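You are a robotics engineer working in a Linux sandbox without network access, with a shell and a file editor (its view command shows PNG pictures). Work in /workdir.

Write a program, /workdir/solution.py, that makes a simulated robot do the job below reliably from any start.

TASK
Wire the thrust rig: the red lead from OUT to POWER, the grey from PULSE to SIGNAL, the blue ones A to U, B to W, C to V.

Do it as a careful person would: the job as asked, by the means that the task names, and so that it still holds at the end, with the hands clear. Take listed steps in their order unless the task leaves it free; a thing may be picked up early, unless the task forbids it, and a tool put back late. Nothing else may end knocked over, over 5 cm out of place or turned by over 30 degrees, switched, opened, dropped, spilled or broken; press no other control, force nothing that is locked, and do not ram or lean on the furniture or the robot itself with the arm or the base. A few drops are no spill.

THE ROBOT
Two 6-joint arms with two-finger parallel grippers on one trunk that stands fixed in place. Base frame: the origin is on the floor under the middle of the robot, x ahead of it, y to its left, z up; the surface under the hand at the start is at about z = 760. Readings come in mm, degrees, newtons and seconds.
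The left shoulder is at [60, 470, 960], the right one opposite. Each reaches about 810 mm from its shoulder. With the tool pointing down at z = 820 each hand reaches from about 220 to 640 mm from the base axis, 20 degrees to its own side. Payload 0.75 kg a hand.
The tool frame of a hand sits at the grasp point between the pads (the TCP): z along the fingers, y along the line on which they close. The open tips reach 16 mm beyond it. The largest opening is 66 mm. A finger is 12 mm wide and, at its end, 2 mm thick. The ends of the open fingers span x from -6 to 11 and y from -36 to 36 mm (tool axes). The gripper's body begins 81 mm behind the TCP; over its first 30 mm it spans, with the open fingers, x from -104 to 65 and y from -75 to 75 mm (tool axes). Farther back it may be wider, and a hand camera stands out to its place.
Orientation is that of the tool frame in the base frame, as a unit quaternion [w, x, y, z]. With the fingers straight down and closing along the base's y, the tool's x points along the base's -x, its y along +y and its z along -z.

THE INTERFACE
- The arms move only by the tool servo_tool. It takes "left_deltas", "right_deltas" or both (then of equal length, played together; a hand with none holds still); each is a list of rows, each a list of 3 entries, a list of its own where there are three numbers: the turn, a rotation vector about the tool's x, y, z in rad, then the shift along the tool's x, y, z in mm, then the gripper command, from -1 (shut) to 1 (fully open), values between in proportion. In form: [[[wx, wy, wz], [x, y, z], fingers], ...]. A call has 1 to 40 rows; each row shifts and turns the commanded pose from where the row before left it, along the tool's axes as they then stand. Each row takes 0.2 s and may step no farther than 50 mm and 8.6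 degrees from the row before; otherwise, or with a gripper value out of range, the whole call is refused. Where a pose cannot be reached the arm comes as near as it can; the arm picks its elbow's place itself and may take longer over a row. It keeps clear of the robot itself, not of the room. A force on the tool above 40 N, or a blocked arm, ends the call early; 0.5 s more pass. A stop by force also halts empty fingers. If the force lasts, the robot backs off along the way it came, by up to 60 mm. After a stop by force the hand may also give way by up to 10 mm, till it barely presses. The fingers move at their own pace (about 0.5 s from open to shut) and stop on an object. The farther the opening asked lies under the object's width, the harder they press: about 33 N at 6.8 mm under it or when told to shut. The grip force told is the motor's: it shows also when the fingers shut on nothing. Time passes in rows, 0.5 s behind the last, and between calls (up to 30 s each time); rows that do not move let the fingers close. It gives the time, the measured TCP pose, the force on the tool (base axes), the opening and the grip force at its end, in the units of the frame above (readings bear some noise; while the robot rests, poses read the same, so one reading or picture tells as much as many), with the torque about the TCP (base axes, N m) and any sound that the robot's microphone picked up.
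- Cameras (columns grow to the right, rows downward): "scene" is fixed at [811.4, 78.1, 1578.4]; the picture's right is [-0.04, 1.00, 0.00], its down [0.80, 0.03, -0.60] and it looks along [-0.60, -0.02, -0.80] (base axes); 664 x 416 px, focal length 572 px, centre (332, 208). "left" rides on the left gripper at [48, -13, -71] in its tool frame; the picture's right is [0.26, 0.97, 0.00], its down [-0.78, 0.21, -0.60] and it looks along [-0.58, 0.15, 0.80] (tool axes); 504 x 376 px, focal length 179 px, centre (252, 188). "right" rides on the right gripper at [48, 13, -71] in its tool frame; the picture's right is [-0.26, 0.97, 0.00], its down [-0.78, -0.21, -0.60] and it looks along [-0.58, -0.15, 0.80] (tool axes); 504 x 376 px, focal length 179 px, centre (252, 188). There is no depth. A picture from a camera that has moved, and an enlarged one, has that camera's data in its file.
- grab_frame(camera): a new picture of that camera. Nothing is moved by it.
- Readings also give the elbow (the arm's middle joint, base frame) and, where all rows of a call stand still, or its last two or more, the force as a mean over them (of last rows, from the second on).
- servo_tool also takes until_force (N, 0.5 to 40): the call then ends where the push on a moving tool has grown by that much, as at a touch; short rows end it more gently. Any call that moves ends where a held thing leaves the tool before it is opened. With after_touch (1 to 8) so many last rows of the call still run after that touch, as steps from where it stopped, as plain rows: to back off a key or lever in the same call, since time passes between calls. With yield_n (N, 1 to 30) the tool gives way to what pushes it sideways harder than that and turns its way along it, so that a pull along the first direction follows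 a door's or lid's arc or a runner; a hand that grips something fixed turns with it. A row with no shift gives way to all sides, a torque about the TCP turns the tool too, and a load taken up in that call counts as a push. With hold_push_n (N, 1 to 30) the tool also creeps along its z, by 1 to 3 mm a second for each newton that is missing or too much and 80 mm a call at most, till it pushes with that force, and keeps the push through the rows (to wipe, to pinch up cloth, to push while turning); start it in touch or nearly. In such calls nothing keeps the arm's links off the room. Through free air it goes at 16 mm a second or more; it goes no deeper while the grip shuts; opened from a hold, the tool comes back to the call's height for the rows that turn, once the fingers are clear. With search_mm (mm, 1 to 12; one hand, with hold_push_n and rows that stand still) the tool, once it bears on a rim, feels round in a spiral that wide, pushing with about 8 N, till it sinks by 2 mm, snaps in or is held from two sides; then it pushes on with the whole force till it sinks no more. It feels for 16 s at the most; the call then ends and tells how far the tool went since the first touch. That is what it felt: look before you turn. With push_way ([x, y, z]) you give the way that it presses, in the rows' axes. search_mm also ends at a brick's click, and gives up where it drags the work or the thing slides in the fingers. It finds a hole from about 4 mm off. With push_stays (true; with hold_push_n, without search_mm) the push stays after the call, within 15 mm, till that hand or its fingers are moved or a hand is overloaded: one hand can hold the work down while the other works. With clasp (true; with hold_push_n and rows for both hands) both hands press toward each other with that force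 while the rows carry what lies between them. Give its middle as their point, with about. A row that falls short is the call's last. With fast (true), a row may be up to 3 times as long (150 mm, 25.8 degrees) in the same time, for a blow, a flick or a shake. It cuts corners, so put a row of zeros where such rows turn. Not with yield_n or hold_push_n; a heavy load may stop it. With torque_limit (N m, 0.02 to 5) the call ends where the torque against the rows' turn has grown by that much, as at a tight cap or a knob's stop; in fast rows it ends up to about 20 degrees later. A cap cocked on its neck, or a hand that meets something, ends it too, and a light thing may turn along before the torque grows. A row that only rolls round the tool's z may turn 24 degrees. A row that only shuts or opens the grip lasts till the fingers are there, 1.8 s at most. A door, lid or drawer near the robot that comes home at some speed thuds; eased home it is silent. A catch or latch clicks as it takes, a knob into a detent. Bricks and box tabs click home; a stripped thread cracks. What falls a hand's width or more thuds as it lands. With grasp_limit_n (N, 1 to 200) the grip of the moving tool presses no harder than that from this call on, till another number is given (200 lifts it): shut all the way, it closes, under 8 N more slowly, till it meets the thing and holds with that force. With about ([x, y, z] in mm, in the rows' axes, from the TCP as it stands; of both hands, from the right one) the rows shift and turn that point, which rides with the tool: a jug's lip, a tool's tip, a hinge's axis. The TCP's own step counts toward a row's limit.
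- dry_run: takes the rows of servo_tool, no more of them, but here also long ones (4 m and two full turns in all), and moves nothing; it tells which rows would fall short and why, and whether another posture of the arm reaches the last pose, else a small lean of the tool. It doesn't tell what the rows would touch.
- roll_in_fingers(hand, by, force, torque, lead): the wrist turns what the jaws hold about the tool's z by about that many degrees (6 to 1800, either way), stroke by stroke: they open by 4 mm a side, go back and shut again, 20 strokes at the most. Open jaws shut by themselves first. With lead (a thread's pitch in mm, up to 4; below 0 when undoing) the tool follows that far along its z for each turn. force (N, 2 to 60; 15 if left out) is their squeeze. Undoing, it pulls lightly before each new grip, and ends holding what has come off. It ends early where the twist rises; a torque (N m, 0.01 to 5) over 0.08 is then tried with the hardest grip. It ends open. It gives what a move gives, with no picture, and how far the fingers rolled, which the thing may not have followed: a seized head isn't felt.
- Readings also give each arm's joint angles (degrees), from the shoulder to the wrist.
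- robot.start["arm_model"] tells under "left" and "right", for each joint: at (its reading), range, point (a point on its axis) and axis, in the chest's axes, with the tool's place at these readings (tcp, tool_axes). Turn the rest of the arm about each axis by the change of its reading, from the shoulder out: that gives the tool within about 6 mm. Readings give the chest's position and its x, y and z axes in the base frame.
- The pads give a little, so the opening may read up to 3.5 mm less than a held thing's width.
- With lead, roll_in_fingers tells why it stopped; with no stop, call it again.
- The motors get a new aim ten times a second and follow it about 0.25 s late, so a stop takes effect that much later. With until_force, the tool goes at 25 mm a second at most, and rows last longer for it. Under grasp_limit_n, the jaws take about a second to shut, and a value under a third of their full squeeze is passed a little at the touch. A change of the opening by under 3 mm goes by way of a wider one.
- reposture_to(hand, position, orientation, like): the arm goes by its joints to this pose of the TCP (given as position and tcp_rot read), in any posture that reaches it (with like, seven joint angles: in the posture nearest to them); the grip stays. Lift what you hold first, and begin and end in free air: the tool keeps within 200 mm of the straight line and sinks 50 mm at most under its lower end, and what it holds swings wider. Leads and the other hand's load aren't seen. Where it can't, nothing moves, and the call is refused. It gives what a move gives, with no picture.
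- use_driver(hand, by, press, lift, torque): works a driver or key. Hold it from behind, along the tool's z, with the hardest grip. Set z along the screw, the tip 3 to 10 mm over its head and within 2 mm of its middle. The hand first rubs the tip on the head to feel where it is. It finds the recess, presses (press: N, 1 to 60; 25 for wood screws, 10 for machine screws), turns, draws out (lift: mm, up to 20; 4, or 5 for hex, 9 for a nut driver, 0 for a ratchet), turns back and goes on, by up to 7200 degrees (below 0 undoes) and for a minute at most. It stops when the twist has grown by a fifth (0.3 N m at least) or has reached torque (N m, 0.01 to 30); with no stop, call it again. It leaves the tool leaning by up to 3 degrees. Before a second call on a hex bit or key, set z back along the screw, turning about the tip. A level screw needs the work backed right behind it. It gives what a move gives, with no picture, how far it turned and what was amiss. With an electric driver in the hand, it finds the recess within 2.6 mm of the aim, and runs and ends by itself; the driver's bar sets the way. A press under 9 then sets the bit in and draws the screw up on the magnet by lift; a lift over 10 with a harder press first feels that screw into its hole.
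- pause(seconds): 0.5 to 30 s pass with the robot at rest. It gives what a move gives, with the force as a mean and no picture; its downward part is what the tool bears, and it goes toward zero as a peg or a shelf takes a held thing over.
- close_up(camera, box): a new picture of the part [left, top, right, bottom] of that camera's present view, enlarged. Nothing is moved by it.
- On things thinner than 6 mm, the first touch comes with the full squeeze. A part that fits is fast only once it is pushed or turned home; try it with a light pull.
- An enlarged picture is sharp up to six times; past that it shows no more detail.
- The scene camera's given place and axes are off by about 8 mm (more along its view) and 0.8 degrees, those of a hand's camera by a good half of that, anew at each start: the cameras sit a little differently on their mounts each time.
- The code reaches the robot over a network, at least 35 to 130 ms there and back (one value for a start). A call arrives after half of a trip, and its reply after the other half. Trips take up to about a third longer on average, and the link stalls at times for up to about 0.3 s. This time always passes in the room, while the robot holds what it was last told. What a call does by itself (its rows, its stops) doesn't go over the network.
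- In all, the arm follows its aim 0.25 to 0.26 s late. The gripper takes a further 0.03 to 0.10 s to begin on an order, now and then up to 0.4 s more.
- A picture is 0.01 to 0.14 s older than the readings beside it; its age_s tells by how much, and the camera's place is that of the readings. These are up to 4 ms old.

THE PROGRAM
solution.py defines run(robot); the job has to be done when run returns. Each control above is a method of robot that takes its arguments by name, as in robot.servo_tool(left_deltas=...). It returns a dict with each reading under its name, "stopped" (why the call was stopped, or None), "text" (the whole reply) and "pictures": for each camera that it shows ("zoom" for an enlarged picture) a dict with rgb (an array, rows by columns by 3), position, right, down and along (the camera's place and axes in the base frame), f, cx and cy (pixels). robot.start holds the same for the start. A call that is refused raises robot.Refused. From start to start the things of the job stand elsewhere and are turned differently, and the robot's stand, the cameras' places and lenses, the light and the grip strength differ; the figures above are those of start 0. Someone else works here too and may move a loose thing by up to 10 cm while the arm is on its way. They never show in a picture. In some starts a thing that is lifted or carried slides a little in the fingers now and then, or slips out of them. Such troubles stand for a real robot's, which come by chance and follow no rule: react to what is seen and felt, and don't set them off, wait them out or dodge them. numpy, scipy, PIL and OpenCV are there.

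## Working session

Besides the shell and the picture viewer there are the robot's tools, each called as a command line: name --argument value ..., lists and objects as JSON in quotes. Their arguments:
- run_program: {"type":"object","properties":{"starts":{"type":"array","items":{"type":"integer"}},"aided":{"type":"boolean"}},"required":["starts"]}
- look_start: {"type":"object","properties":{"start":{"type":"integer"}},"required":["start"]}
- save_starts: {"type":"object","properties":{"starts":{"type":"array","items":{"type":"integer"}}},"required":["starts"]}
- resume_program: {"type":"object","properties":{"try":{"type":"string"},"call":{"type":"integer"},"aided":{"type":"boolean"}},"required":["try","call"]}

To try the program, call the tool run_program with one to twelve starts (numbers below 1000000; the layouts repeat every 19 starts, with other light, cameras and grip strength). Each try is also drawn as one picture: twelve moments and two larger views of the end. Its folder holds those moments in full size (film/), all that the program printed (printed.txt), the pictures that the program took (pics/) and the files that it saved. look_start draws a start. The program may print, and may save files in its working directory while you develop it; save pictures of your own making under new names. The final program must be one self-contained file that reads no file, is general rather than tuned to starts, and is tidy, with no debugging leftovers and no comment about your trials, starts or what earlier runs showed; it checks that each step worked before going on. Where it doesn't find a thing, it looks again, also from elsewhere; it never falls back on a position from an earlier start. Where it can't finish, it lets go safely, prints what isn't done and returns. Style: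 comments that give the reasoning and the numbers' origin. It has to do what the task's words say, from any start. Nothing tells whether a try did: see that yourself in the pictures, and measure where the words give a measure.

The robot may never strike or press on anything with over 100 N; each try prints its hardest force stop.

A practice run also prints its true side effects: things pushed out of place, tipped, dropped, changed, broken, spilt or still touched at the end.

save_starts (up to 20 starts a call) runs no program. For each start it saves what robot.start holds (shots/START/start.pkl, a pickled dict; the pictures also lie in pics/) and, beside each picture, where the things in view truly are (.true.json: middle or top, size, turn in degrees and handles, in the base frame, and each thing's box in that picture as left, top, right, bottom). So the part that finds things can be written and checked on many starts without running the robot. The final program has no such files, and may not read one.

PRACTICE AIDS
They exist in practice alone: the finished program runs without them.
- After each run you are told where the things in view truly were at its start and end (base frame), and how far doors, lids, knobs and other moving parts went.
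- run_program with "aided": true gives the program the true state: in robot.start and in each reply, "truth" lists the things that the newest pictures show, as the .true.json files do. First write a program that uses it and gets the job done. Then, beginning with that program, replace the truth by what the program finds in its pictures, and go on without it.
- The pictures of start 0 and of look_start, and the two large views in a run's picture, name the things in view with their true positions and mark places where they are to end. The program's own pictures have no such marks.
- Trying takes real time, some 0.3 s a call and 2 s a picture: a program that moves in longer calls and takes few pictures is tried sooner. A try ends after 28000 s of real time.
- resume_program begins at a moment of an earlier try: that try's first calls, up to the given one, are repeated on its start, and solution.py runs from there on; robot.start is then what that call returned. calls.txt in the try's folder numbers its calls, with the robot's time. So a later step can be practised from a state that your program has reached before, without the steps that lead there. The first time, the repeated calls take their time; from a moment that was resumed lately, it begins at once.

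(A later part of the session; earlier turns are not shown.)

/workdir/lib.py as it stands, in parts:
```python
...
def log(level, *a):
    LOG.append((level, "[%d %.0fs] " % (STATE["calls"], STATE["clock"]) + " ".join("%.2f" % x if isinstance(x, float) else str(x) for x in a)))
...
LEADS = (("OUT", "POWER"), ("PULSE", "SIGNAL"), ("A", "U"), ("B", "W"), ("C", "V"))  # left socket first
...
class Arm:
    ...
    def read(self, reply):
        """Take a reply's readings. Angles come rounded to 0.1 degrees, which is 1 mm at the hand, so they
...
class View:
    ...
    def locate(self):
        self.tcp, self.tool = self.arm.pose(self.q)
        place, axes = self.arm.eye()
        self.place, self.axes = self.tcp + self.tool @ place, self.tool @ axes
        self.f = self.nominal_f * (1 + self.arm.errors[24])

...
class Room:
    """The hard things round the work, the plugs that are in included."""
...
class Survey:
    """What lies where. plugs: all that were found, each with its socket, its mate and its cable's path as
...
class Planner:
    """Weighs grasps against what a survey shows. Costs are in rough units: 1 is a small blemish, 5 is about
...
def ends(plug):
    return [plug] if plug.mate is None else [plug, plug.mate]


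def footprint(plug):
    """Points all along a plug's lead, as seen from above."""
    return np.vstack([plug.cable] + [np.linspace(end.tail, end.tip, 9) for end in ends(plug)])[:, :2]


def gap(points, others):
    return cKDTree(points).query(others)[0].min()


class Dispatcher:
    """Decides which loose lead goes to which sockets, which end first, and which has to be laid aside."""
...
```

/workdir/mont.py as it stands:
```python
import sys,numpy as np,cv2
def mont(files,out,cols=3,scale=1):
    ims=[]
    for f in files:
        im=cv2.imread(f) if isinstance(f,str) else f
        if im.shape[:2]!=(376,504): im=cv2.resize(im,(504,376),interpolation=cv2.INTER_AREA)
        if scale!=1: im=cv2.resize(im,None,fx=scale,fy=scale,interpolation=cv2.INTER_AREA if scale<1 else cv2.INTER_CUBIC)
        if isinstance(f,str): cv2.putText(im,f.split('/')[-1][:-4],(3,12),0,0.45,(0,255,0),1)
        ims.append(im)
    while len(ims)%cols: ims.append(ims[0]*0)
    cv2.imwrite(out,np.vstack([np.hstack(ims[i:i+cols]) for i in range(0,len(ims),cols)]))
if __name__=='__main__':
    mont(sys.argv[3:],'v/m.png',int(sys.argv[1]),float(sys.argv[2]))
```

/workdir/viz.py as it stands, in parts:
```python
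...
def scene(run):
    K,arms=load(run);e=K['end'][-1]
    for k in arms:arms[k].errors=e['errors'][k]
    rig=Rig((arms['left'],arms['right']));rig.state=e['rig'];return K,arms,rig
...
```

```bash
cd /workdir && cat > en.py <<'E'
"""en.py pattern: tip x after the advances to 4, 6 (wiggle), 8 and pin-1, for each attempt that needed the wiggle"""
import sys,glob,re
for pat in sys.argv[1:]:
  for run in sorted(glob.glob('runs/'+pat)):
    try:L=open(run+'/log.txt').read().split('\n')
    except:continue
    cur=None;row=[]
    def flush(tag):
        global row
        if any('w' in r for r in row):print(run[5:],cur,' '.join(row),tag)
        row=[]
    for l in L:
        m=re.search(r'PLUG (\w+) .* (left|right) .*roll (-?\d+)',l)
        if m:flush('?');cur=m.groups()
        m=re.search(r'advance \[\s*(\S+).*?\] (\d+) -> \[\s*(\S+)',l)
        if m:
            a=float(m[1])
            if a==-1.2:flush('miss');row=['%.1f'%float(m[3])]
            elif a>0 and m[2]=='0':row.append('%g%s:%.1f'%(a,'w'*('wiggle' in l),float(m[3])))
        if 'SEATED' in l:flush('OK')
E
python3 en.py '02[3459]*'; python3 - <<'E'
import re
L=open('/workdir/runs/028_start97/calls.txt').read().split('\n')
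print(len(L));print('\n'.join(l[:200] for l in L[440:450]))
E
```

```text
023_start61 ('PULSE', 'left', '-14') -0.8 4:2.7 6w:4.2 8:5.1 13.5:8.9 OK
023_start61 ('B', 'right', '7') -1.9 4:1.9 6w:4.3 8:5.0 11.5:6.4 OK
023_start61 ('W', 'right', '0') -1.1 4:2.3 6w:4.1 8:5.5 11.5:7.5 miss
023_start61 ('W', 'right', '0') -2.8 4:2.4 6w:3.7 8:4.7 11.5:6.8 miss
023_start61 ('C', 'right', '0') -2.3 4:2.7 6w:4.2 8:5.0 11.5:6.2 OK
023_start62 ('OUT', 'left', '0') -1.0 4:0.9 6w:1.9 8:2.2 miss
023_start62 ('OUT', 'left', '0') -1.4 4:1.9 6w:4.1 8:4.4 9.5:4.9 OK
023_start62 ('POWER', 'left', '-7') -1.8 4:2.1 6w:4.9 8:5.3 9.5:5.6 OK
023_start62 ('SIGNAL', 'left', '-14') -1.4 4:1.6 6w:6.8 8:7.4 13.5:9.3 OK
023_start62 ('A', 'right', '35') -1.0 4:2.5 6w:4.0 8:6.7 11.5:8.1 OK
023_start62 ('U', 'right', '7') -1.0 4:2.4 6w:5.6 8:6.4 11.5:7.5 OK
023_start62 ('C', 'right', '28') -0.8 4:2.7 6w:3.2 8:4.7 11.5:6.7 OK
023_start62 ('V', 'right', '0') -0.9 4:2.7 6w:3.8 8:5.7 11.5:6.9 OK
023_start63 ('POWER', 'left', '0') -1.4 4:2.4 6w:4.7 8:4.9 9.5:5.0 OK
023_start63 ('SIGNAL', 'left', '0') -0.1 4:1.1 6w:6.0 8:6.2 13.5:8.8 OK
023_start63 ('PULSE', 'left', '0') -0.2 4:2.5 6w:5.0 8:5.2 13.5:5.7 ?
023_start63 ('A', 'right', '35') -0.5 4:2.7 6w:3.2 8:5.0 11.5:7.4 OK
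023_start63 ('C', 'right', '14') -1.7 4:2.6 6w:4.2 8:6.2 11.5:7.0 OK
023_start64 ('POWER', 'left', '0') -2.0 4:1.6 6w:3.9 8:4.0 9.5:4.7 OK
023_start64 ('A', 'right', '21') -0.6 4:1.7 6w:1.9 8:5.1 11.5:5.8 OK
023_start64 ('U', 'right', '0') -1.5 4:2.4 6w:4.0 8:5.1 11.5:6.7 OK
023_start64 ('C', 'right', '0') -1.4 4:2.8 6w:2.4 8:5.4 11.5:6.7 OK
023_start64 ('V', 'right', '0') -0.4 4:2.2 6w:5.8 8:6.2 11.5:7.5 OK
023_start65 ('POWER', 'left', '0') -2.0 4:1.7 6w:4.8 8:4.9 9.5:5.0 OK
023_start65 ('SIGNAL', 'left', '-14') -1.0 4:2.8 6w:5.0 8:6.6 13.5:8.6 OK
023_start65 ('U', 'right', '0') -1.6 4:2.1 6w:3.6 8:4.0 11.5:5.0 OK
023_start65 ('C', 'right', '0') -1.1 4:2.8 6w:5.0 8:5.9 11.5:7.6 OK
023_start65 ('V', 'right', '0') -1.6 4:2.7 6w:5.2 8:6.2 11.5:7.5 OK
023_start66 ('SIGNAL', 'left', '-14') -1.6 4:-0.0 6w:-0.3 miss
023_start66 ('SIGNAL', 'left', '-14') -1.9 4:-0.1 6w:-0.4 miss
023_start66 ('SIGNAL', 'left', '-14') -1.5 4:-0.5 6w:3.7 8:5.5 13.5:6.6 miss
023_start66 ('SIGNAL', 'left', '-14') -1.2 4:0.8 6w:5.1 8:5.5 13.5:6.9 miss
023_start66 ('SIGNAL', 'left', '-14') -1.6 4:0.2 6w:4.6 8:4.7 13.5:7.6 miss
023_start66 ('SIGNAL', 'left', '-14') -1.9 4:-0.2 6w:3.2 8:3.5 13.5:6.6 miss
023_start66 ('SIGNAL', 'left', '-14') -0.5 4:-0.2 6w:4.0 8:4.2 13.5:6.4 ?
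023_start66 ('A', 'right', '21') -1.8 4:1.7 6w:4.4 8:5.2 11.5:5.4 OK
023_start66 ('U', 'right', '0') -0.9 4:2.2 6w:3.0 8:5.2 11.5:6.6 OK
023_start67 ('POWER', 'left', '0') -0.9 4:2.2 6w:4.0 8:4.2 9.5:5.2 OK
023_start67 ('PULSE', 'left', '0') 0.3 4:2.5 6w:5.8 8:7.1 13.5:9.2 OK
023_start67 ('A', 'left', '0') -1.1 4:0.8 6w:3.8 8:4.3 11.5:6.4 OK
023_start67 ('U', 'right', '0') -1.2 4:2.5 6w:3.0 8:5.8 11.5:6.5 OK
023_start67 ('C', 'right', '7') -0.5 4:0.5 6w:2.7 8:3.6 11.5:5.3 OK
023_start67 ('V', 'right', '0') -0.7 4:2.0 6w:3.7 8:5.7 11.5:7.3 OK
023_start68 ('OUT', 'left', '0') -2.4 4:1.4 6w:3.9 8:5.0 9.5:5.9 OK
023_start68 ('POWER', 'left', '0') -1.4 4:2.5 6w:4.8 8:5.2 9.5:5.8 OK
023_start68 ('PULSE', 'left', '0') -0.1 4:2.3 6w:4.5 8:4.9 13.5:7.3 ?
023_start68 ('PULSE', 'left', '0') -0.7 4:2.5 6w:4.4 8:5.5 13.5:9.7 OK
023_start68 ('A', 'left', '0') -2.0 4:2.0 6w:5.4 8:5.8 11.5:7.0 OK
023_start68 ('U', 'right', '7') -1.6 4:0.9 6w:4.2 8:5.6 11.5:7.2 OK
023_start68 ('B', 'right', '35') -1.1 4:2.8 6w:2.9 8:6.5 11.5:6.8 OK
023_start68 ('C', 'right', '28') -0.9 4:1.6 6w:2.7 8:4.4 11.5:7.2 ?
023_start68 ('C', 'right', '28') 0.2 4:2.4 6w:5.1 8:5.3 11.5:6.7 OK
023_start68 ('V', 'right', '0') -1.2 4:2.5 6w:4.5 8:5.7 11.5:7.7 OK
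023_start69 ('POWER', 'left', '-21') -1.1 4:2.1 6w:3.8 8:3.9 9.5:4.0 OK
023_start69 ('SIGNAL', 'left', '-28') -1.0 4:1.9 6w:3.7 8:3.9 13.5:7.7 OK
023_start69 ('PULSE', 'left', '-7') -0.9 4:2.1 6w:4.0 8:4.8 13.5:8.1 OK
023_start69 ('B', 'right', '0') -1.9 4:2.5 6w:4.3 8:4.7 11.5:6.2 OK
023_start70 ('OUT', 'left', '0') -0.9 4:2.5 6w:4.5 8:5.5 9.5:5.8 OK
023_start70 ('POWER', 'left', '-7') -1.6 4:1.8 6w:3.9 8:4.2 9.5:4.3 OK
023_start70 ('SIGNAL', 'left', '-21') -2.1 4:1.6 6w:3.7 8:5.4 13.5:8.5 OK
023_start70 ('B', 'right', '0') -1.8 4:1.4 6w:3.0 8:5.8 11.5:6.7 OK
023_start70 ('C', 'right', '0') -1.9 4:1.2 6w:4.4 8:5.7 11.5:6.9 OK
023_start70 ('V', 'right', '0') -1.4 4:2.4 6w:5.0 8:5.6 11.5:7.7 OK
023_start71 ('SIGNAL', 'left', '-28') -1.5 4:-1.4 6w:-1.3 miss
023_start71 ('SIGNAL', 'left', '-28') -1.5 4:-1.3 6w:-1.4 miss
023_start71 ('SIGNAL', 'left', '-28') -2.3 4:-1.0 6w:-1.1 miss
023_start71 ('SIGNAL', 'left', '-28') -1.8 4:-0.8 6w:-1.0 miss
023_start71 ('SIGNAL', 'left', '-28') -2.1 4:-0.7 6w:-0.9 miss
023_start71 ('SIGNAL', 'left', '-28') -1.9 4:-0.5 6w:-0.7 miss
023_start71 ('SIGNAL', 'left', '-28') -2.2 4:-0.2 6w:-0.5 ?
023_start71 ('SIGNAL', 'left', '-28') -1.3 4:1.5 6w:6.3 8:7.2 13.5:9.5 OK
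023_start71 ('PULSE', 'left', '0') -1.9 4:-1.3 6w:-1.9 miss
023_start71 ('PULSE', 'left', '0') -1.7 4:-0.7 6w:6.0 8:6.2 13.5:8.2 OK
023_start71 ('B', 'right', '21') -2.1 4:1.6 6w:4.5 8:4.9 11.5:7.1 OK
023_start71 ('W', 'right', '0') -1.2 4:1.2 6w:4.9 8:5.8 11.5:7.2 OK
023_start71 ('C', 'right', '7') 0.1 4:2.2 6w:5.1 8:5.3 11.5:7.2 OK
023_start72 ('OUT', 'left', '0') -0.9 4:2.6 6w:4.7 8:5.3 9.5:6.2 OK
023_start72 ('POWER', 'left', '-7') -1.2 4:2.6 6w:4.2 8:4.3 9.5:4.8 OK
023_start72 ('U', 'right', '0') -0.6 4:2.7 6w:4.6 8:6.0 11.5:7.7 OK
023_start72 ('A', 'right', '0') -0.8 4:2.7 6w:5.2 8:5.8 11.5:6.6 OK
023_start72 ('B', 'right', '0') -1.5 4:2.6 6w:4.9 8:6.2 11.5:7.0 OK
023_start72 ('C', 'right', '0') -0.8 4:2.5 6w:4.8 8:5.1 11.5:6.4 OK
024_start73 ('POWER', 'left', '0') -3.1 4:2.7 6w:4.8 8:5.0 9.5:5.2 OK
024_start73 ('OUT', 'left', '0') -1.6 4:2.3 6w:3.6 8:5.4 9.5:5.9 OK
024_start73 ('SIGNAL', 'left', '0') -1.0 4:1.8 6w:5.2 8:5.5 13.5:10.2 OK
024_start73 ('PULSE', 'left', '0') -1.4 4:0.1 6w:2.8 8:6.0 13.5:8.3 OK
024_start73 ('B', 'right', '21') -0.2 4:2.0 6w:2.4 8:5.0 11.5:5.7 OK
024_start74 ('OUT', 'left', '0') -0.4 4:2.3 6w:4.5 8:5.0 9.5:5.3 OK
024_start74 ('SIGNAL', 'left', '-14') -0.1 4:1.8 6w:5.2 8:6.0 13.5:8.9 OK
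024_start74 ('PULSE', 'left', '0') -1.3 4:0.8 6w:4.6 8:4.9 13.5:8.7 OK
024_start74 ('W', 'right', '0') -1.7 4:1.4 6w:5.8 8:6.3 11.5:8.1 OK
024_start75 ('SIGNAL', 'left', '-14') -1.6 4:2.3 6w:4.5 8:4.5 13.5:8.6 OK
024_start75 ('A', 'right', '21') -1.1 4:2.6 6w:4.5 8:6.1 11.5:7.3 OK
024_start75 ('U', 'right', '0') -1.4 4:2.0 6w:5.2 8:6.2 11.5:6.9 OK
024_start75 ('B', 'right', '7') -1.5 4:2.3 6w:4.5 8:4.7 11.5:6.1 OK
024_start75 ('C', 'right', '0') -0.7 4:2.5 6w:5.2 8:6.2 11.5:7.4 OK
024_start76 ('SIGNAL', 'left', '0') -1.2 4:1.2 6w:1.6 miss
024_start76 ('SIGNAL', 'left', '0') -1.1 4:1.1 6w:4.8 8:5.3 13.5:8.4 OK
024_start76 ('U', 'right', '0') -3.2 4:1.6 6w:5.1 8:5.3 11.5:6.6 OK
024_start76 ('A', 'left', '0') -1.8 4:1.7 6w:5.4 8:5.5 11.5:7.2 OK
024_start76 ('W', 'right', '0') 0.0 4:2.8 6w:6.2 8:6.5 11.5:8.3 OK
024_start77 ('OUT', 'left', '0') -2.4 4:2.7 6w:5.1 8:5.2 9.5:5.6 OK
024_start77 ('POWER', 'left', '-7') -1.4 4:2.2 6w:4.2 8:4.4 9.5:4.5 OK
024_start77 ('SIGNAL', 'left', '-14') -0.8 4:2.0 6w:4.8 8:6.8 13.5:8.7 OK
024_start77 ('PULSE', 'left', '0') -2.9 4:1.4 6w:4.5 8:6.1 13.5:8.0 OK
024_start77 ('A', 'right', '21') -1.7 4:1.2 6w:3.2 8:3.8 11.5:6.8 OK
024_start77 ('U', 'right', '0') -0.9 4:2.7 6w:4.4 8:6.2 11.5:7.4 OK
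024_start77 ('B', 'right', '7') -2.0 4:2.0 6w:4.0 8:4.5 11.5:7.2 OK
024_start77 ('W', 'right', '0') -0.5 4:2.7 6w:5.1 8:5.9 11.5:7.6 OK
024_start77 ('C', 'right', '0') -2.7 4:0.8 6w:2.4 8:3.4 11.5:5.6 OK
024_start78 ('POWER', 'left', '-7') -1.3 4:2.4 6w:4.0 8:4.2 9.5:5.0 OK
024_start78 ('SIGNAL', 'left', '-14') -0.8 4:2.6 6w:6.2 8:6.4 13.5:8.3 OK
024_start78 ('PULSE', 'left', '0') -0.8 4:2.2 6w:4.1 8:6.2 13.5:8.0 OK
024_start78 ('A', 'right', '21') -1.7 4:2.2 6w:3.5 8:4.2 11.5:5.6 OK
024_start78 ('U', 'right', '0') -1.0 4:2.4 6w:4.6 8:6.0 11.5:7.8 OK
024_start78 ('B', 'right', '7') -1.0 4:2.5 6w:3.5 8:4.9 11.5:7.1 OK
024_start79 ('OUT', 'left', '0') -0.3 4:2.4 6w:4.8 8:5.7 9.5:6.3 OK
024_start79 ('POWER', 'left', '0') -1.5 4:2.7 6w:3.8 8:4.1 9.5:5.2 OK
024_start79 ('SIGNAL', 'left', '-14') -1.1 4:2.6 6w:5.2 8:5.1 13.5:8.2 OK
024_start79 ('A', 'right', '21') -1.4 4:2.3 6w:3.5 8:4.0 11.5:7.1 OK
024_start79 ('V', 'right', '0') -0.8 4:2.4 6w:4.1 8:4.6 11.5:7.5 OK
024_start80 ('SIGNAL', 'left', '-28') -2.0 4:2.4 6w:1.0 miss
024_start80 ('C', 'right', '0') -1.0 4:2.0 6w:4.7 8:5.0 11.5:7.5 OK
024_start81 ('PULSE', 'left', '0') -0.4 4:2.1 6w:5.7 8:5.9 13.5:9.5 OK
024_start81 ('A', 'right', '35') -2.1 4:2.4 6w:3.0 8:6.4 11.5:7.6 11.5:9.9 11.5:11.9 11.5:11.9 ?
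024_start81 ('U', 'right', '7') -0.9 4:2.7 6w:4.1 8:6.4 11.5:7.4 OK
024_start81 ('W', 'right', '0') -1.7 4:2.8 6w:5.8 8:6.5 11.5:7.3 OK
024_start81 ('C', 'right', '28') -1.3 4:2.6 6w:4.1 8:6.2 11.5:6.6 OK
024_start81 ('V', 'right', '0') -1.3 4:2.5 6w:4.6 8:6.0 11.5:7.5 OK
024_start82 ('OUT', 'left', '0') -1.4 4:2.6 6w:4.8 8:5.1 9.5:6.0 OK
024_start82 ('POWER', 'left', '0') -1.8 4:2.2 6w:3.9 8:4.8 9.5:5.1 OK
024_start82 ('U', 'right', '0') -2.5 4:2.6 6w:5.6 8:6.0 11.5:7.2 OK
024_start82 ('B', 'right', '21') -1.9 4:0.0 6w:3.9 8:4.2 11.5:5.8 OK
024_start82 ('W', 'right', '0') -2.0 4:2.1 6w:4.5 8:6.6 11.5:8.1 OK
024_start82 ('C', 'right', '14') -1.0 4:2.6 6w:4.6 8:6.3 11.5:7.6 OK
024_start83 ('OUT', 'left', '0') -1.6 4:2.6 6w:3.9 8:4.9 9.5:6.0 OK
024_start83 ('SIGNAL', 'left', '-14') -1.1 4:2.4 6w:5.0 8:5.7 13.5:9.1 OK
024_start83 ('PULSE', 'left', '0') -1.6 4:2.4 6w:4.2 8:4.5 13.5:9.3 OK
024_start83 ('A', 'right', '21') -1.4 4:1.1 6w:4.8 8:6.1 11.5:7.3 OK
024_start83 ('U', 'right', '0') -0.9 4:2.0 6w:3.6 8:5.6 11.5:6.6 OK
024_start83 ('B', 'right', '7') -1.1 4:2.2 6w:4.8 8:5.0 11.5:6.5 OK
024_start83 ('V', 'right', '0') -1.7 4:1.1 6w:5.6 8:7.1 11.5:8.0 OK
024_start84 ('OUT', 'left', '0') -2.6 4:2.6 6w:3.8 8:5.0 9.5:5.6 OK
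024_start84 ('POWER', 'left', '0') -0.8 4:2.0 6w:4.1 8:4.4 9.5:5.0 OK
024_start84 ('SIGNAL', 'left', '-14') -0.4 4:0.8 6w:6.7 8:6.7 13.5:8.8 OK
024_start84 ('U', 'right', '0') -1.2 4:2.1 6w:4.0 8:5.5 11.5:7.0 OK
024_start84 ('A', 'right', '21') -0.6 4:2.6 6w:3.7 8:6.6 11.5:7.5 OK
024_start84 ('V', 'right', '0') -1.0 4:1.9 6w:4.6 8:4.7 11.5:6.6 OK
025_start85 ('SIGNAL', 'left', '-14') -0.8 4:2.4 6w:2.6 8:5.3 13.5:9.0 OK
025_start85 ('PULSE', 'left', '0') -2.3 4:1.5 6w:6.3 8:7.7 13.5:9.9 OK
025_start85 ('A', 'right', '21') -1.1 4:1.4 6w:4.2 8:5.7 11.5:7.5 OK
025_start85 ('C', 'right', '0') -0.5 4:2.1 6w:4.3 8:5.0 11.5:5.9 OK
025_start85 ('V', 'right', '0') -2.5 4:2.7 6w:5.1 8:6.4 11.5:7.4 OK
025_start86 ('POWER', 'left', '0') -1.2 4:2.7 6w:4.4 8:4.5 9.5:4.7 OK
025_start86 ('SIGNAL', 'left', '0') -1.4 4:2.5 6w:4.6 8:6.4 13.5:9.8 OK
025_start86 ('PULSE', 'left', '0') -1.2 4:2.0 6w:3.3 8:4.7 13.5:8.9 OK
025_start86 ('A', 'left', '0') -0.3 4:2.3 6w:3.7 8:4.2 11.5:6.4 OK
025_start86 ('U', 'right', '0') -1.0 4:2.6 6w:4.0 8:5.0 11.5:6.5 OK
025_start86 ('C', 'right', '7') -1.1 4:2.8 6w:3.0 8:5.2 11.5:6.8 OK
025_start87 ('POWER', 'left', '0') -0.7 4:2.0 6w:4.3 8:4.8 9.5:5.2 OK
025_start87 ('SIGNAL', 'left', '0') -1.9 4:0.8 6w:4.7 8:6.0 13.5:7.4 OK
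025_start87 ('PULSE', 'left', '0') -0.4 4:2.8 6w:6.1 8:8.2 13.5:10.1 OK
025_start87 ('A', 'left', '0') -2.2 4:0.6 6w:3.7 8:5.3 11.5:6.4 OK
025_start87 ('U', 'right', '7') -1.3 4:2.1 6w:3.1 8:5.7 11.5:7.0 OK
025_start87 ('V', 'right', '0') -1.0 4:2.2 6w:3.6 8:5.9 11.5:7.5 OK
025_start88 ('POWER', 'left', '-21') -2.0 4:1.8 6w:3.3 8:3.4 9.5:4.1 OK
025_start88 ('SIGNAL', 'left', '-28') -1.9 4:0.4 6w:2.5 8:3.2 13.5:6.4 OK
025_start88 ('PULSE', 'left', '0') -0.9 4:2.6 6w:5.0 8:5.6 13.5:9.6 OK
025_start88 ('A', 'right', '0') -0.7 4:1.9 6w:4.0 8:5.3 11.5:7.4 OK
025_start88 ('B', 'right', '0') -1.0 4:2.0 6w:3.8 8:3.9 11.5:7.1 OK
025_start88 ('V', 'right', '0') -1.5 4:2.7 6w:5.1 8:6.6 11.5:7.8 OK
025_start89 ('OUT', 'left', '0') -1.9 4:2.6 6w:3.8 8:4.6 9.5:5.4 OK
025_start89 ('SIGNAL', 'left', '-21') -0.6 4:2.6 6w:4.8 8:5.5 13.5:9.7 OK
025_start89 ('PULSE', 'left', '0') -1.8 4:1.9 6w:4.5 8:4.8 13.5:8.8 OK
025_start89 ('U', 'right', '0') -0.8 4:2.7 6w:3.2 8:5.9 11.5:7.4 OK
025_start89 ('B', 'right', '0') -0.7 4:2.4 6w:4.4 8:4.6 11.5:6.0 OK
025_start90 ('POWER', 'left', '-14') -1.6 4:2.7 6w:4.6 8:4.8 9.5:4.9 OK
025_start90 ('PULSE', 'left', '0') -2.4 4:1.2 6w:6.2 8:7.1 13.5:8.8 OK
025_start90 ('W', 'right', '0') -0.9 4:2.2 6w:4.1 8:4.5 11.5:7.5 OK
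025_start91 ('POWER', 'left', '-7') -1.7 4:2.4 6w:3.9 8:3.8 9.5:4.0 OK
025_start91 ('B', 'right', '0') -1.4 4:2.6 6w:5.5 8:5.9 11.5:7.3 OK
025_start91 ('V', 'right', '0') -1.2 4:2.6 6w:3.6 8:5.3 11.5:8.5 OK
025_start92 ('POWER', 'left', '0') -2.3 4:2.8 6w:4.4 8:6.1 9.5:6.2 OK
025_start92 ('OUT', 'left', '0') -0.3 4:2.4 6w:4.4 8:5.0 9.5:5.3 OK
025_start92 ('SIGNAL', 'left', '0') -1.1 4:2.3 6w:6.4 8:6.9 13.5:8.9 OK
025_start92 ('U', 'right', '0') -1.9 4:2.3 6w:5.4 8:6.1 11.5:7.9 OK
025_start92 ('B', 'right', '28') -1.6 4:2.4 6w:2.3 8:6.4 11.5:6.8 OK
025_start92 ('W', 'right', '0') 0.0 4:2.8 6w:5.0 8:6.9 11.5:7.8 OK
025_start92 ('C', 'right', '14') -1.7 4:2.0 6w:5.5 8:5.6 11.5:6.7 OK
025_start93 ('POWER', 'left', '0') -1.2 4:2.0 6w:4.7 8:5.0 9.5:5.2 OK
025_start93 ('PULSE', 'left', '0') -1.3 4:2.6 6w:5.2 8:6.3 13.5:10.0 OK
025_start93 ('U', 'right', '0') -0.7 4:2.7 6w:6.0 8:6.6 11.5:7.4 OK
025_start93 ('W', 'right', '0') -1.6 4:1.9 6w:6.0 8:6.9 11.5:8.6 OK
025_start93 ('V', 'right', '0') -0.6 4:2.6 6w:5.3 8:6.5 11.5:8.3 OK
025_start94 ('C', 'right', '0') -0.4 4:2.7 6w:3.8 8:5.7 11.5:7.2 OK
025_start95 ('OUT', 'left', '0') -1.8 4:2.5 6w:4.2 8:5.3 9.5:5.6 OK
025_start95 ('PULSE', 'left', '0') -0.9 4:0.6 6w:4.7 8:4.9 13.5:7.1 OK
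025_start95 ('A', 'left', '-7') -0.0 4:2.3 6w:4.7 8:4.9 11.5:5.2 OK
025_start95 ('B', 'right', '14') -1.9 4:1.7 6w:5.0 8:5.1 11.5:6.5 OK
025_start96 ('OUT', 'left', '0') -0.8 4:2.4 6w:4.0 8:4.5 9.5:4.8 OK
025_start96 ('POWER', 'left', '-7') -0.6 4:2.1 6w:3.0 8:3.9 9.5:4.2 OK
025_start96 ('SIGNAL', 'left', '-14') -3.4 4:0.4 6w:4.0 8:4.2 13.5:7.7 OK
025_start96 ('B', 'right', '7') -1.5 4:2.0 6w:3.4 8:4.2 11.5:7.0 OK
029_start97 ('POWER', 'left', '-7') -1.0 4:2.6 6w:4.9 8:5.0 9.5:5.1 OK
029_start97 ('SIGNAL', 'left', '-14') -1.5 4:1.5 6w:4.7 8:5.0 13.5:8.5 OK
029_start97 ('A', 'right', '21') -1.4 4:2.6 6w:2.7 8:4.7 11.5:7.8 OK
029_start97 ('U', 'right', '0') -1.5 4:2.7 6w:3.3 8:4.2 11.5:6.7 OK
029_start97 ('B', 'right', '7') -1.2 4:2.6 6w:4.4 8:6.4 11.5:7.6 OK
029_start97 ('C', 'right', '0') -0.7 4:2.7 6w:4.6 8:6.1 11.5:7.2 OK
1034
441 574.6 s close_up
442 576.2 s servo_tool
443 577.5 s servo_tool
444 579.3 s servo_tool
445 587.8 s servo_tool
446 589.2 s servo_tool
447 590.6 s servo_tool
448 590.8 s close_up
449 592.4 s servo_tool
450 593.9 s servo_tool
```

```bash
cd /workdir && cat > hk2.py <<'E'
"""hk2.py pattern : before each lead's first plug, its gap to other loose leads' plugs / their footprints to its plugs"""
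import sys
from viz import *
from multiprocessing import Pool
def one(run):
    K,arms,rig=scene(run);ss=K['survey'];t=run[5:]
    for n in (0,2,4,6):
      try:
        k=max(i for i,s in enumerate(ss) if len(s['filled'])==n)
        s=ss[k]
        for v in s['views']:v.locate()
        S=Survey(rig,s['views'],set(s['filled']))
        room=Room(rig);room.filled=set(s['filled'])
        D=Dispatcher(Planner(room,S,[]),LEADS[n//2:],collections.Counter())
        A=D.roles[LEADS[n//2]]
        body=lambda p:np.vstack([np.linspace(e.tail,e.tip,9)[:,:2] for e in ends(p)])
        O=[o for o in D.loose if o is not A]
        t+=' | %s %3d %3d %3d'%(LEADS[n//2][0],min(gap(footprint(A),body(o)) for o in O),min(gap(footprint(o),body(A)) for o in O),min(gap(footprint(o),footprint(A)) for o in O))
      except Exception as e:t+=' | err'
    return t
runs=[r for p in sys.argv[1:] for r in sorted(glob.glob('runs/'+p))]
with Pool(2) as p:
    for l in p.imap(one,runs):print(l,flush=True)
E
nproc; time python3 hk2.py '02[3459]*'
```

```text
2
023_start61 | OUT  65 108  65 | PULSE 339 339 339 | A  32 155  32 | B  29  29  29
023_start62 | OUT 103 104 103 | PULSE 387 387 387 | A  38 122  38 | B  16  17  12
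023_start63 | OUT 104 104 104 | PULSE 416 416 416 | A 169 169 169 | B  55  55  55
023_start64 | OUT  51 115  51 | PULSE 345 345 345 | A  33 154  33 | B  24  30  23
023_start65 | OUT  54 114  54 | PULSE 318 318 318 | A 134 208 134 | B   8   4   0
023_start66 | OUT   5 142   5 | PULSE  62  62  62 | A  42 164  42 | B  32  32  32
023_start67 | OUT  60 112  60 | PULSE 348 348 348 | A  41 161  41 | B  20  20  20
023_start68 | OUT  50  98  50 | PULSE 327 327 327 | A  44 119  44 | B   1  44   1
023_start69 | OUT  56 106  56 | PULSE 345 345 345 | A  32 172  32 | B  10  10  10
023_start70 | OUT 105 105 105 | PULSE 329 329 329 | A  45 171  45 | B  32  32  32
023_start71 | OUT  67 149  67 | PULSE  91  91  91 | A  29 144  29 | B  41  42  33
023_start72 | OUT  51 150  51 | PULSE 349 349 349 | A  36 175  36 | B  33  35  18
024_start73 | OUT  78  78  78 | PULSE 341 341 341 | A  46 171  46 | B  31  31  29
024_start74 | OUT  61 126  61 | PULSE 308 308 308 | A  86 207  86 | B  27  27  16
024_start75 | OUT  53 103  53 | PULSE 343 343 343 | A  37 149  37 | B  18  18  18
024_start76 | OUT  51  95  51 | PULSE 334 334 334 | A  48 176  48 | B  13  14  12
024_start77 | OUT  48 111  48 | PULSE 334 334 334 | A  36 173  36 | B  21  26  10
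024_start78 | OUT 110 110 110 | PULSE 407 407 407 | A   2 104   2 | B  31  44   6
024_start79 | OUT  75 105  75 | PULSE 363 363 363 | A  32 142  32 | B  23  23  21
024_start80 | OUT  64 105  64 | PULSE 336 336 336 | A  33 157  33 | B  27  28  27
024_start81 | OUT 102 102 102 | PULSE 387 387 387 | A 160 160 160 | B  16  18  13
024_start82 | OUT 105 105 105 | PULSE 419 419 419 | A  40  40  40 | B  48  48  48
024_start83 | OUT  49 118  49 | PULSE 343 343 343 | A  35 157  35 | B  24  31  23
024_start84 | OUT  52 117  52 | PULSE 321 321 321 | A 123 190 123 | B  19  21  13
025_start85 | OUT   3 141   3 | PULSE 327 327 327 | A  42 169  42 | B  26  26  26
025_start86 | OUT  59 115  59 | PULSE 347 347 347 | A  40 159  40 | B  20  20  20
025_start87 | OUT  46  95  46 | PULSE 329 329 329 | A  45 177  45 | B  38  38  38
025_start88 | OUT 110 110 110 | PULSE 414 414 414 | A  47 182  47 | B  18  21   8
025_start89 | OUT 115 119 115 | PULSE 336 336 336 | A  40 164  40 | B  32  32  32
025_start90 | OUT  77  77  77 | PULSE 354 354 354 | A  30 145  30 | B  44  46  35
025_start91 | OUT  48 147  48 | PULSE 350 350 350 | A  38 178  38 | B  33  34  19
025_start92 | OUT  78  78  78 | PULSE 336 336 336 | A  43 166  43 | B  32  32  32
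Still running in the background as job /tmp/bash_jobs.1000/60e2e94f8c4b (pid 12069).
```

```bash
cd /workdir && python3 lg.py '023_start6[5689]' '025_start85' '024_start78'; python3 lg.py '025_start85'; python3 lg.py '024_start78'; cat sv.py; cat /tmp/bash_jobs.1000/60e2e94f8c4b/stdout | tail -5
```

```text
023_start65 82:lay-PULSE 119:tow-OUT 155:tow-C 191:OUT(-95,170)+ 241:POWER(-55,175)+ 292:SIGNAL(-165,338)+ 345:PULSE(-87,270)c1+ 395:U(-39,-32)c3+ 447:A(-80,-47)+ 498:B(-136,-323)+ 548:HARD-W(-51,-170)7/7/13 548:W(-51,-170)c7 <559 the fingers closed to 13.7 mm, which is not > 584:HARD-W(-49,-168)8/8/13 584:W(-49,-168)c8 <595 the fingers closed to 13.7 mm, which is not > 620:HARD-W(-48,-168)18/19/13 655:W(-49,-118)+ 706:lay-C 743:C(-158,-317)+ 794:V(-79,-268)+ END 1143s real 2335 

023_start66 82:lay-PULSE 119:tow-C 155:tow-B 191:tow-A 227:tow-OUT 263:POWER(-55,129)+ 312:OUT(-61,165)+ 363:SIGNAL(-161,341) <417 row 11 (left hand): FORCE>** <502 the plug does not go in> 531:SIGNAL(-78,28)+ 582:PULSE(-92,266)+ 633:A(-132,-45)+ 686:U(-56,-70)c1+ 737:B(-173,-277)+ 787:W(-89,-240)+ 838:tow-C 874:C(-98,-308)+ 923:V(-80,-276)+ END 1425s real 2631 

023_start68 82:lay-PULSE 119:tow-C <128 the fingers closed to 0.0 mm, which is not o> 153:tow-C 189:tow-Bc1 225:tow-A 261:tow-OUTc1 297:OUT(-104,186)+ 348:POWER(-43,173)+ 399:SIGNAL(-161,341)+ 448:PULSE(-91,255)c3 <474 row 7 (left hand): FORCE> <477 row 5 (left hand): FORCE>* <518 row 7 (left hand): FORCE> <521 row 5 (left hand): FORCE> <541 the plug does not go in> 570:PULSE(-84,159)+ 623:U(-75,-46) <650 row 8 (right hand): FORCE> <653 row 4 (right hand): FORCE> <656 row 5 (right hand): FORCE> <659 row 4 (right hand): FORCE> <662 row 5 (right hand): FORCE>* <668 row 4 (right hand): FORCE> <668 the plug does not go in> 698:A(-137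,-33)+ 749:U(-22,-150)+ 802:B(-153,-267)+ 856:W(-71,-254)+ 908:tow-C {944 PUSH W -2.79 right 0} 986:C(-167,-297) <1017 row 6 (right hand): FORCE> <1020 row 5 (right hand): FORCE> <1023 row 6 (right hand): FORCE> <1026 row 5 (right hand): FORCE>* <1032 row 6 (right hand): FORCE> <1032 the plug does not go in> 1062:C(-17,-83)+ 1114:V(-81,-278)+ END 1562s real 2915 

023_start69 82:lay-PULSE 119:tow-B 155:tow-OUT 191:lay-Ac4 228:tow-C 264:OUT(-120,186)+ 314:POWER(-48,180)+ 366:SIGNAL(-149,336)+ 418:PULSE(-91,253)c3+ 469:A(-122,-58)+ 519:U(-44,-53)+ <570 a blue plug unseen> 595:B(-157,-278)+ <646 a blue plug unseen> 671:W(-74,-227)+ <721 a blue plug unseen> 746:tow-C <782 a blue plug unseen> 807:C(-99,-315)+ <857 a blue plug unseen> 882:V(-14,9)c4 <893 the fingers closed to 0.0 mm, which is not a> 918:V(-15,-28)c4 <920 the blue plug is not where it was> 945:V(-78,-276)+ END 1202s real 2332 

024_start78 82:lay-PULSE 119:tow-B 155:tow-OUT 191:tow-C 227:OUT(-94,175)+ 277:POWER(-53,175)+ 327:SIGNAL(-159,342)+ 378:PULSE(-85,264)c2+ 430:A(-142,-122)+ 482:U(-65,-87)+ {533 PUSH A -2.65 right 21} 572:B(-179,-278)+ 623:W(-89,-209)+ 673:tow-C 709:C(-98,-313)+ 759:V(-73,-293)+ END 1092s real 2121 

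025_start85 82:lay-PULSE 119:tow-C 155:tow-B 191:tow-A 227:tow-OUT 263:POWER(-55,127)+ 313:OUT(-62,164)+ 363:SIGNAL(-162,340)+ 415:PULSE(-87,268)c1+ 465:A(-135,-43)+ 516:U(-54,-67)+ 566:B(-172,-275)+ 615:W(-91,-242)+ 665:tow-C 701:C(-102,-307)+ 752:V(-73,-283)+ END 1112s real 2346 

025_start85 82:lay-PULSE 119:tow-C 155:tow-B 191:tow-A 227:tow-OUT 263:POWER(-55,127)+ 313:OUT(-62,164)+ 363:SIGNAL(-162,340)+ 415:PULSE(-87,268)c1+ 465:A(-135,-43)+ 516:U(-54,-67)+ 566:B(-172,-275)+ 615:W(-91,-242)+ 665:tow-C 701:C(-102,-307)+ 752:V(-73,-283)+ END 1112s real 2346 

024_start78 82:lay-PULSE 119:tow-B 155:tow-OUT 191:tow-C 227:OUT(-94,175)+ 277:POWER(-53,175)+ 327:SIGNAL(-159,342)+ 378:PULSE(-85,264)c2+ 430:A(-142,-122)+ 482:U(-65,-87)+ {533 PUSH A -2.65 right 21} 572:B(-179,-278)+ 623:W(-89,-209)+ 673:tow-C 709:C(-98,-313)+ 759:V(-73,-293)+ END 1092s real 2121 

"""sv.py [raw] [y=a,b] run call... : plan pictures of the surveys that precede these calls"""
import sys
from viz import *
from multiprocessing import Pool
A=sys.argv[1:];raw=A[0]=='raw';A=A[raw:];Y=(500,-490)
if A[0].startswith('y='):Y=eval(A[0][2:]);A=A[1:]
jobs=[]
for a in A:
    if 'start' in a:jobs.append((a,[]))
    else:jobs[-1][1].append(int(a))
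def one(j):
    run,calls=j;K,arms,rig=scene('runs/'+run);ims=[]
    for a in calls:
        s=[s for s in K['survey'] if s['call']<=a][-1]
        for v in s['views']:v.locate()
        if raw:ims+=[v.rgb[::-1,::-1,::-1] for v in s['views']];continue
        S=Survey(rig,s['views'],s['filled']);im=np.ascontiguousarray(plan(S)[:,500-Y[0]:500-Y[1]]);cv2.putText(im,run.split('start')[1]+' %d'%s['call'],(4,20),0,.6,(0,255,0),2);ims.append(im)
        if os.environ.get('V'):print(a,'m%.0f'%S.margin,' '.join('%s%s(%d,%d)%.2f/L%d/%d'%(p.colour[0],p.socket or '',*rig.local(p.middle)[:2],p.support,path_lengths(p.cable)[-1],p.bends) for p in S.plugs),'REJ',*['%s(%d,%d,%d)%.2f'%(p.colour[0],*rig.local(p.middle)+[0,0,35],p.support) for p in S.rejected])
    return ims
with Pool(2) as p:ims=sum(p.map(one,jobs,1),[])
n=1 if len(ims)<4 and Y[0]-Y[1]>900 else min(len(ims),2000//ims[0].shape[1],int(os.environ.get('C',9)))
while len(ims)%n:ims.append(ims[0]*0)
cv2.imwrite('v/m.png',np.vstack([np.hstack(ims[k:k+n]) for k in range(0,len(ims),n)]))
025_start88 | OUT 110 110 110 | PULSE 414 414 414 | A  47 182  47 | B  18  21   8
025_start89 | OUT 115 119 115 | PULSE 336 336 336 | A  40 164  40 | B  32  32  32
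025_start90 | OUT  77  77  77 | PULSE 354 354 354 | A  30 145  30 | B  44  46  35
025_start91 | OUT  48 147  48 | PULSE 350 350 350 | A  38 178  38 | B  33  34  19
025_start92 | OUT  78  78  78 | PULSE 336 336 336 | A  43 166  43 | B  32  32  32
```

```bash
cd /workdir && python3 sv.py 023_start66 263 312 363 025_start85 263 313 363 && echo ok
```

```text
ok
```

View /workdir/v/m.png

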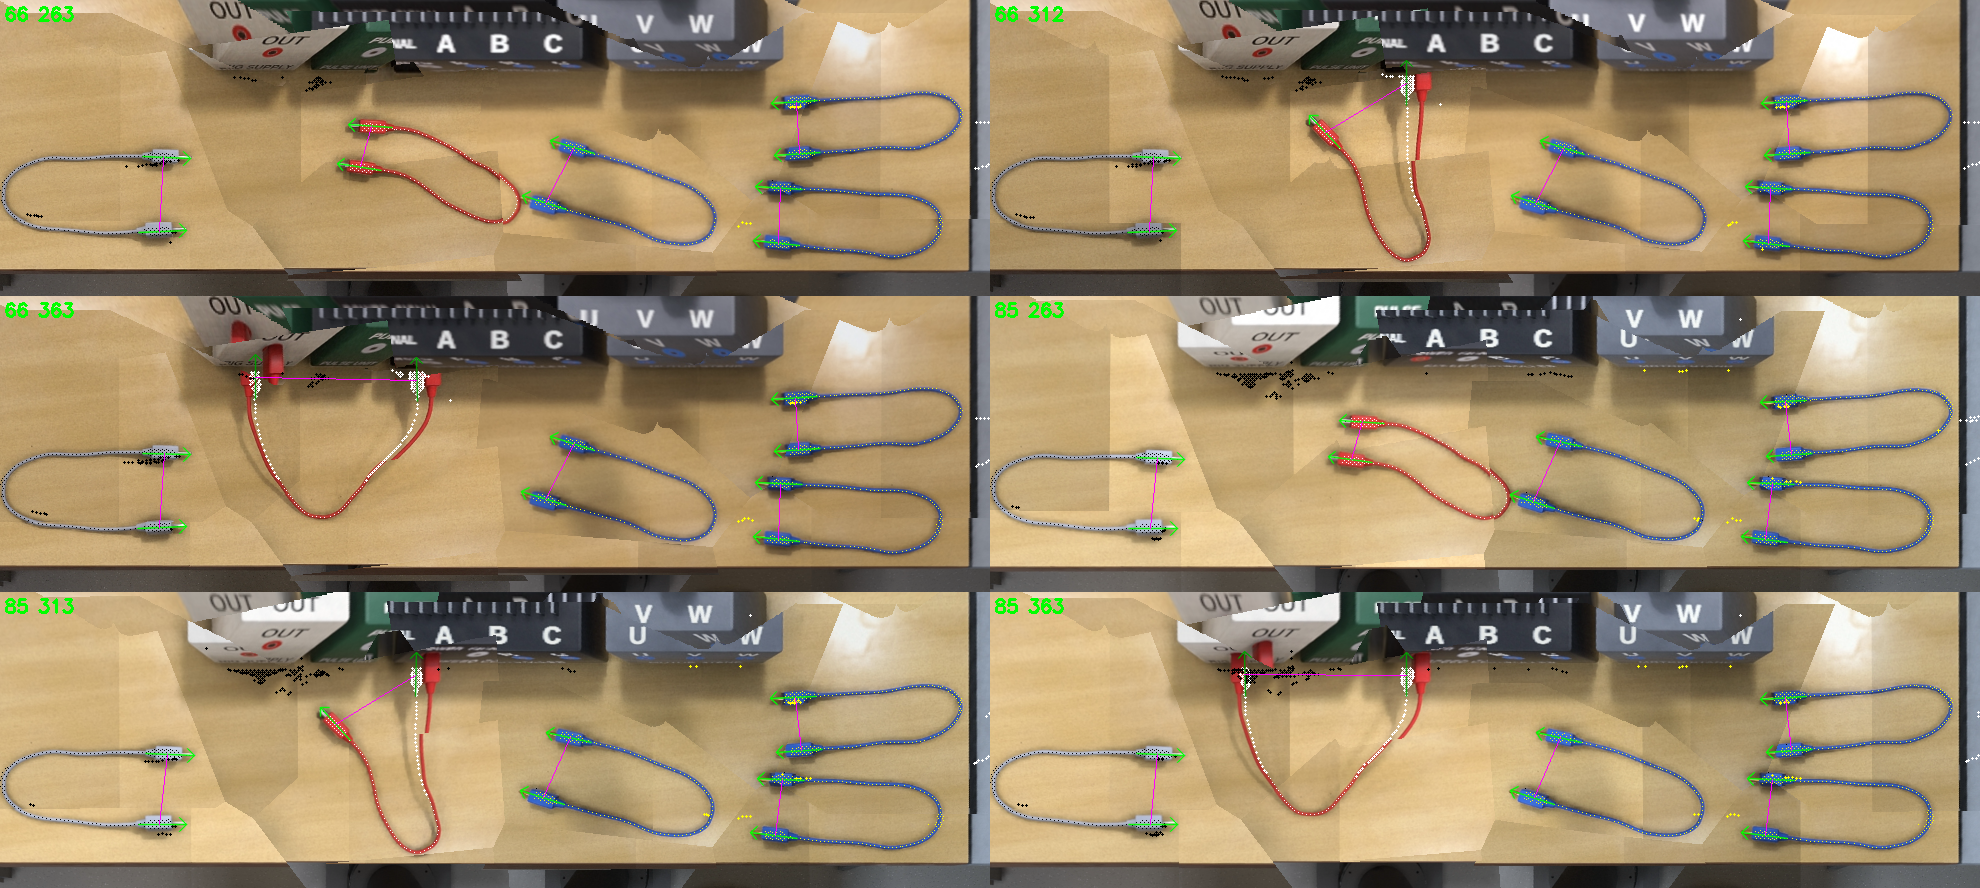

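```bash
cd /workdir && python3 sv.py y=100,-490 024_start78 430 482 533 029_start97 500 550 601 023_start68 802 856 908 023_start65 498 548 655 && echo ok
```

```text
ok
```

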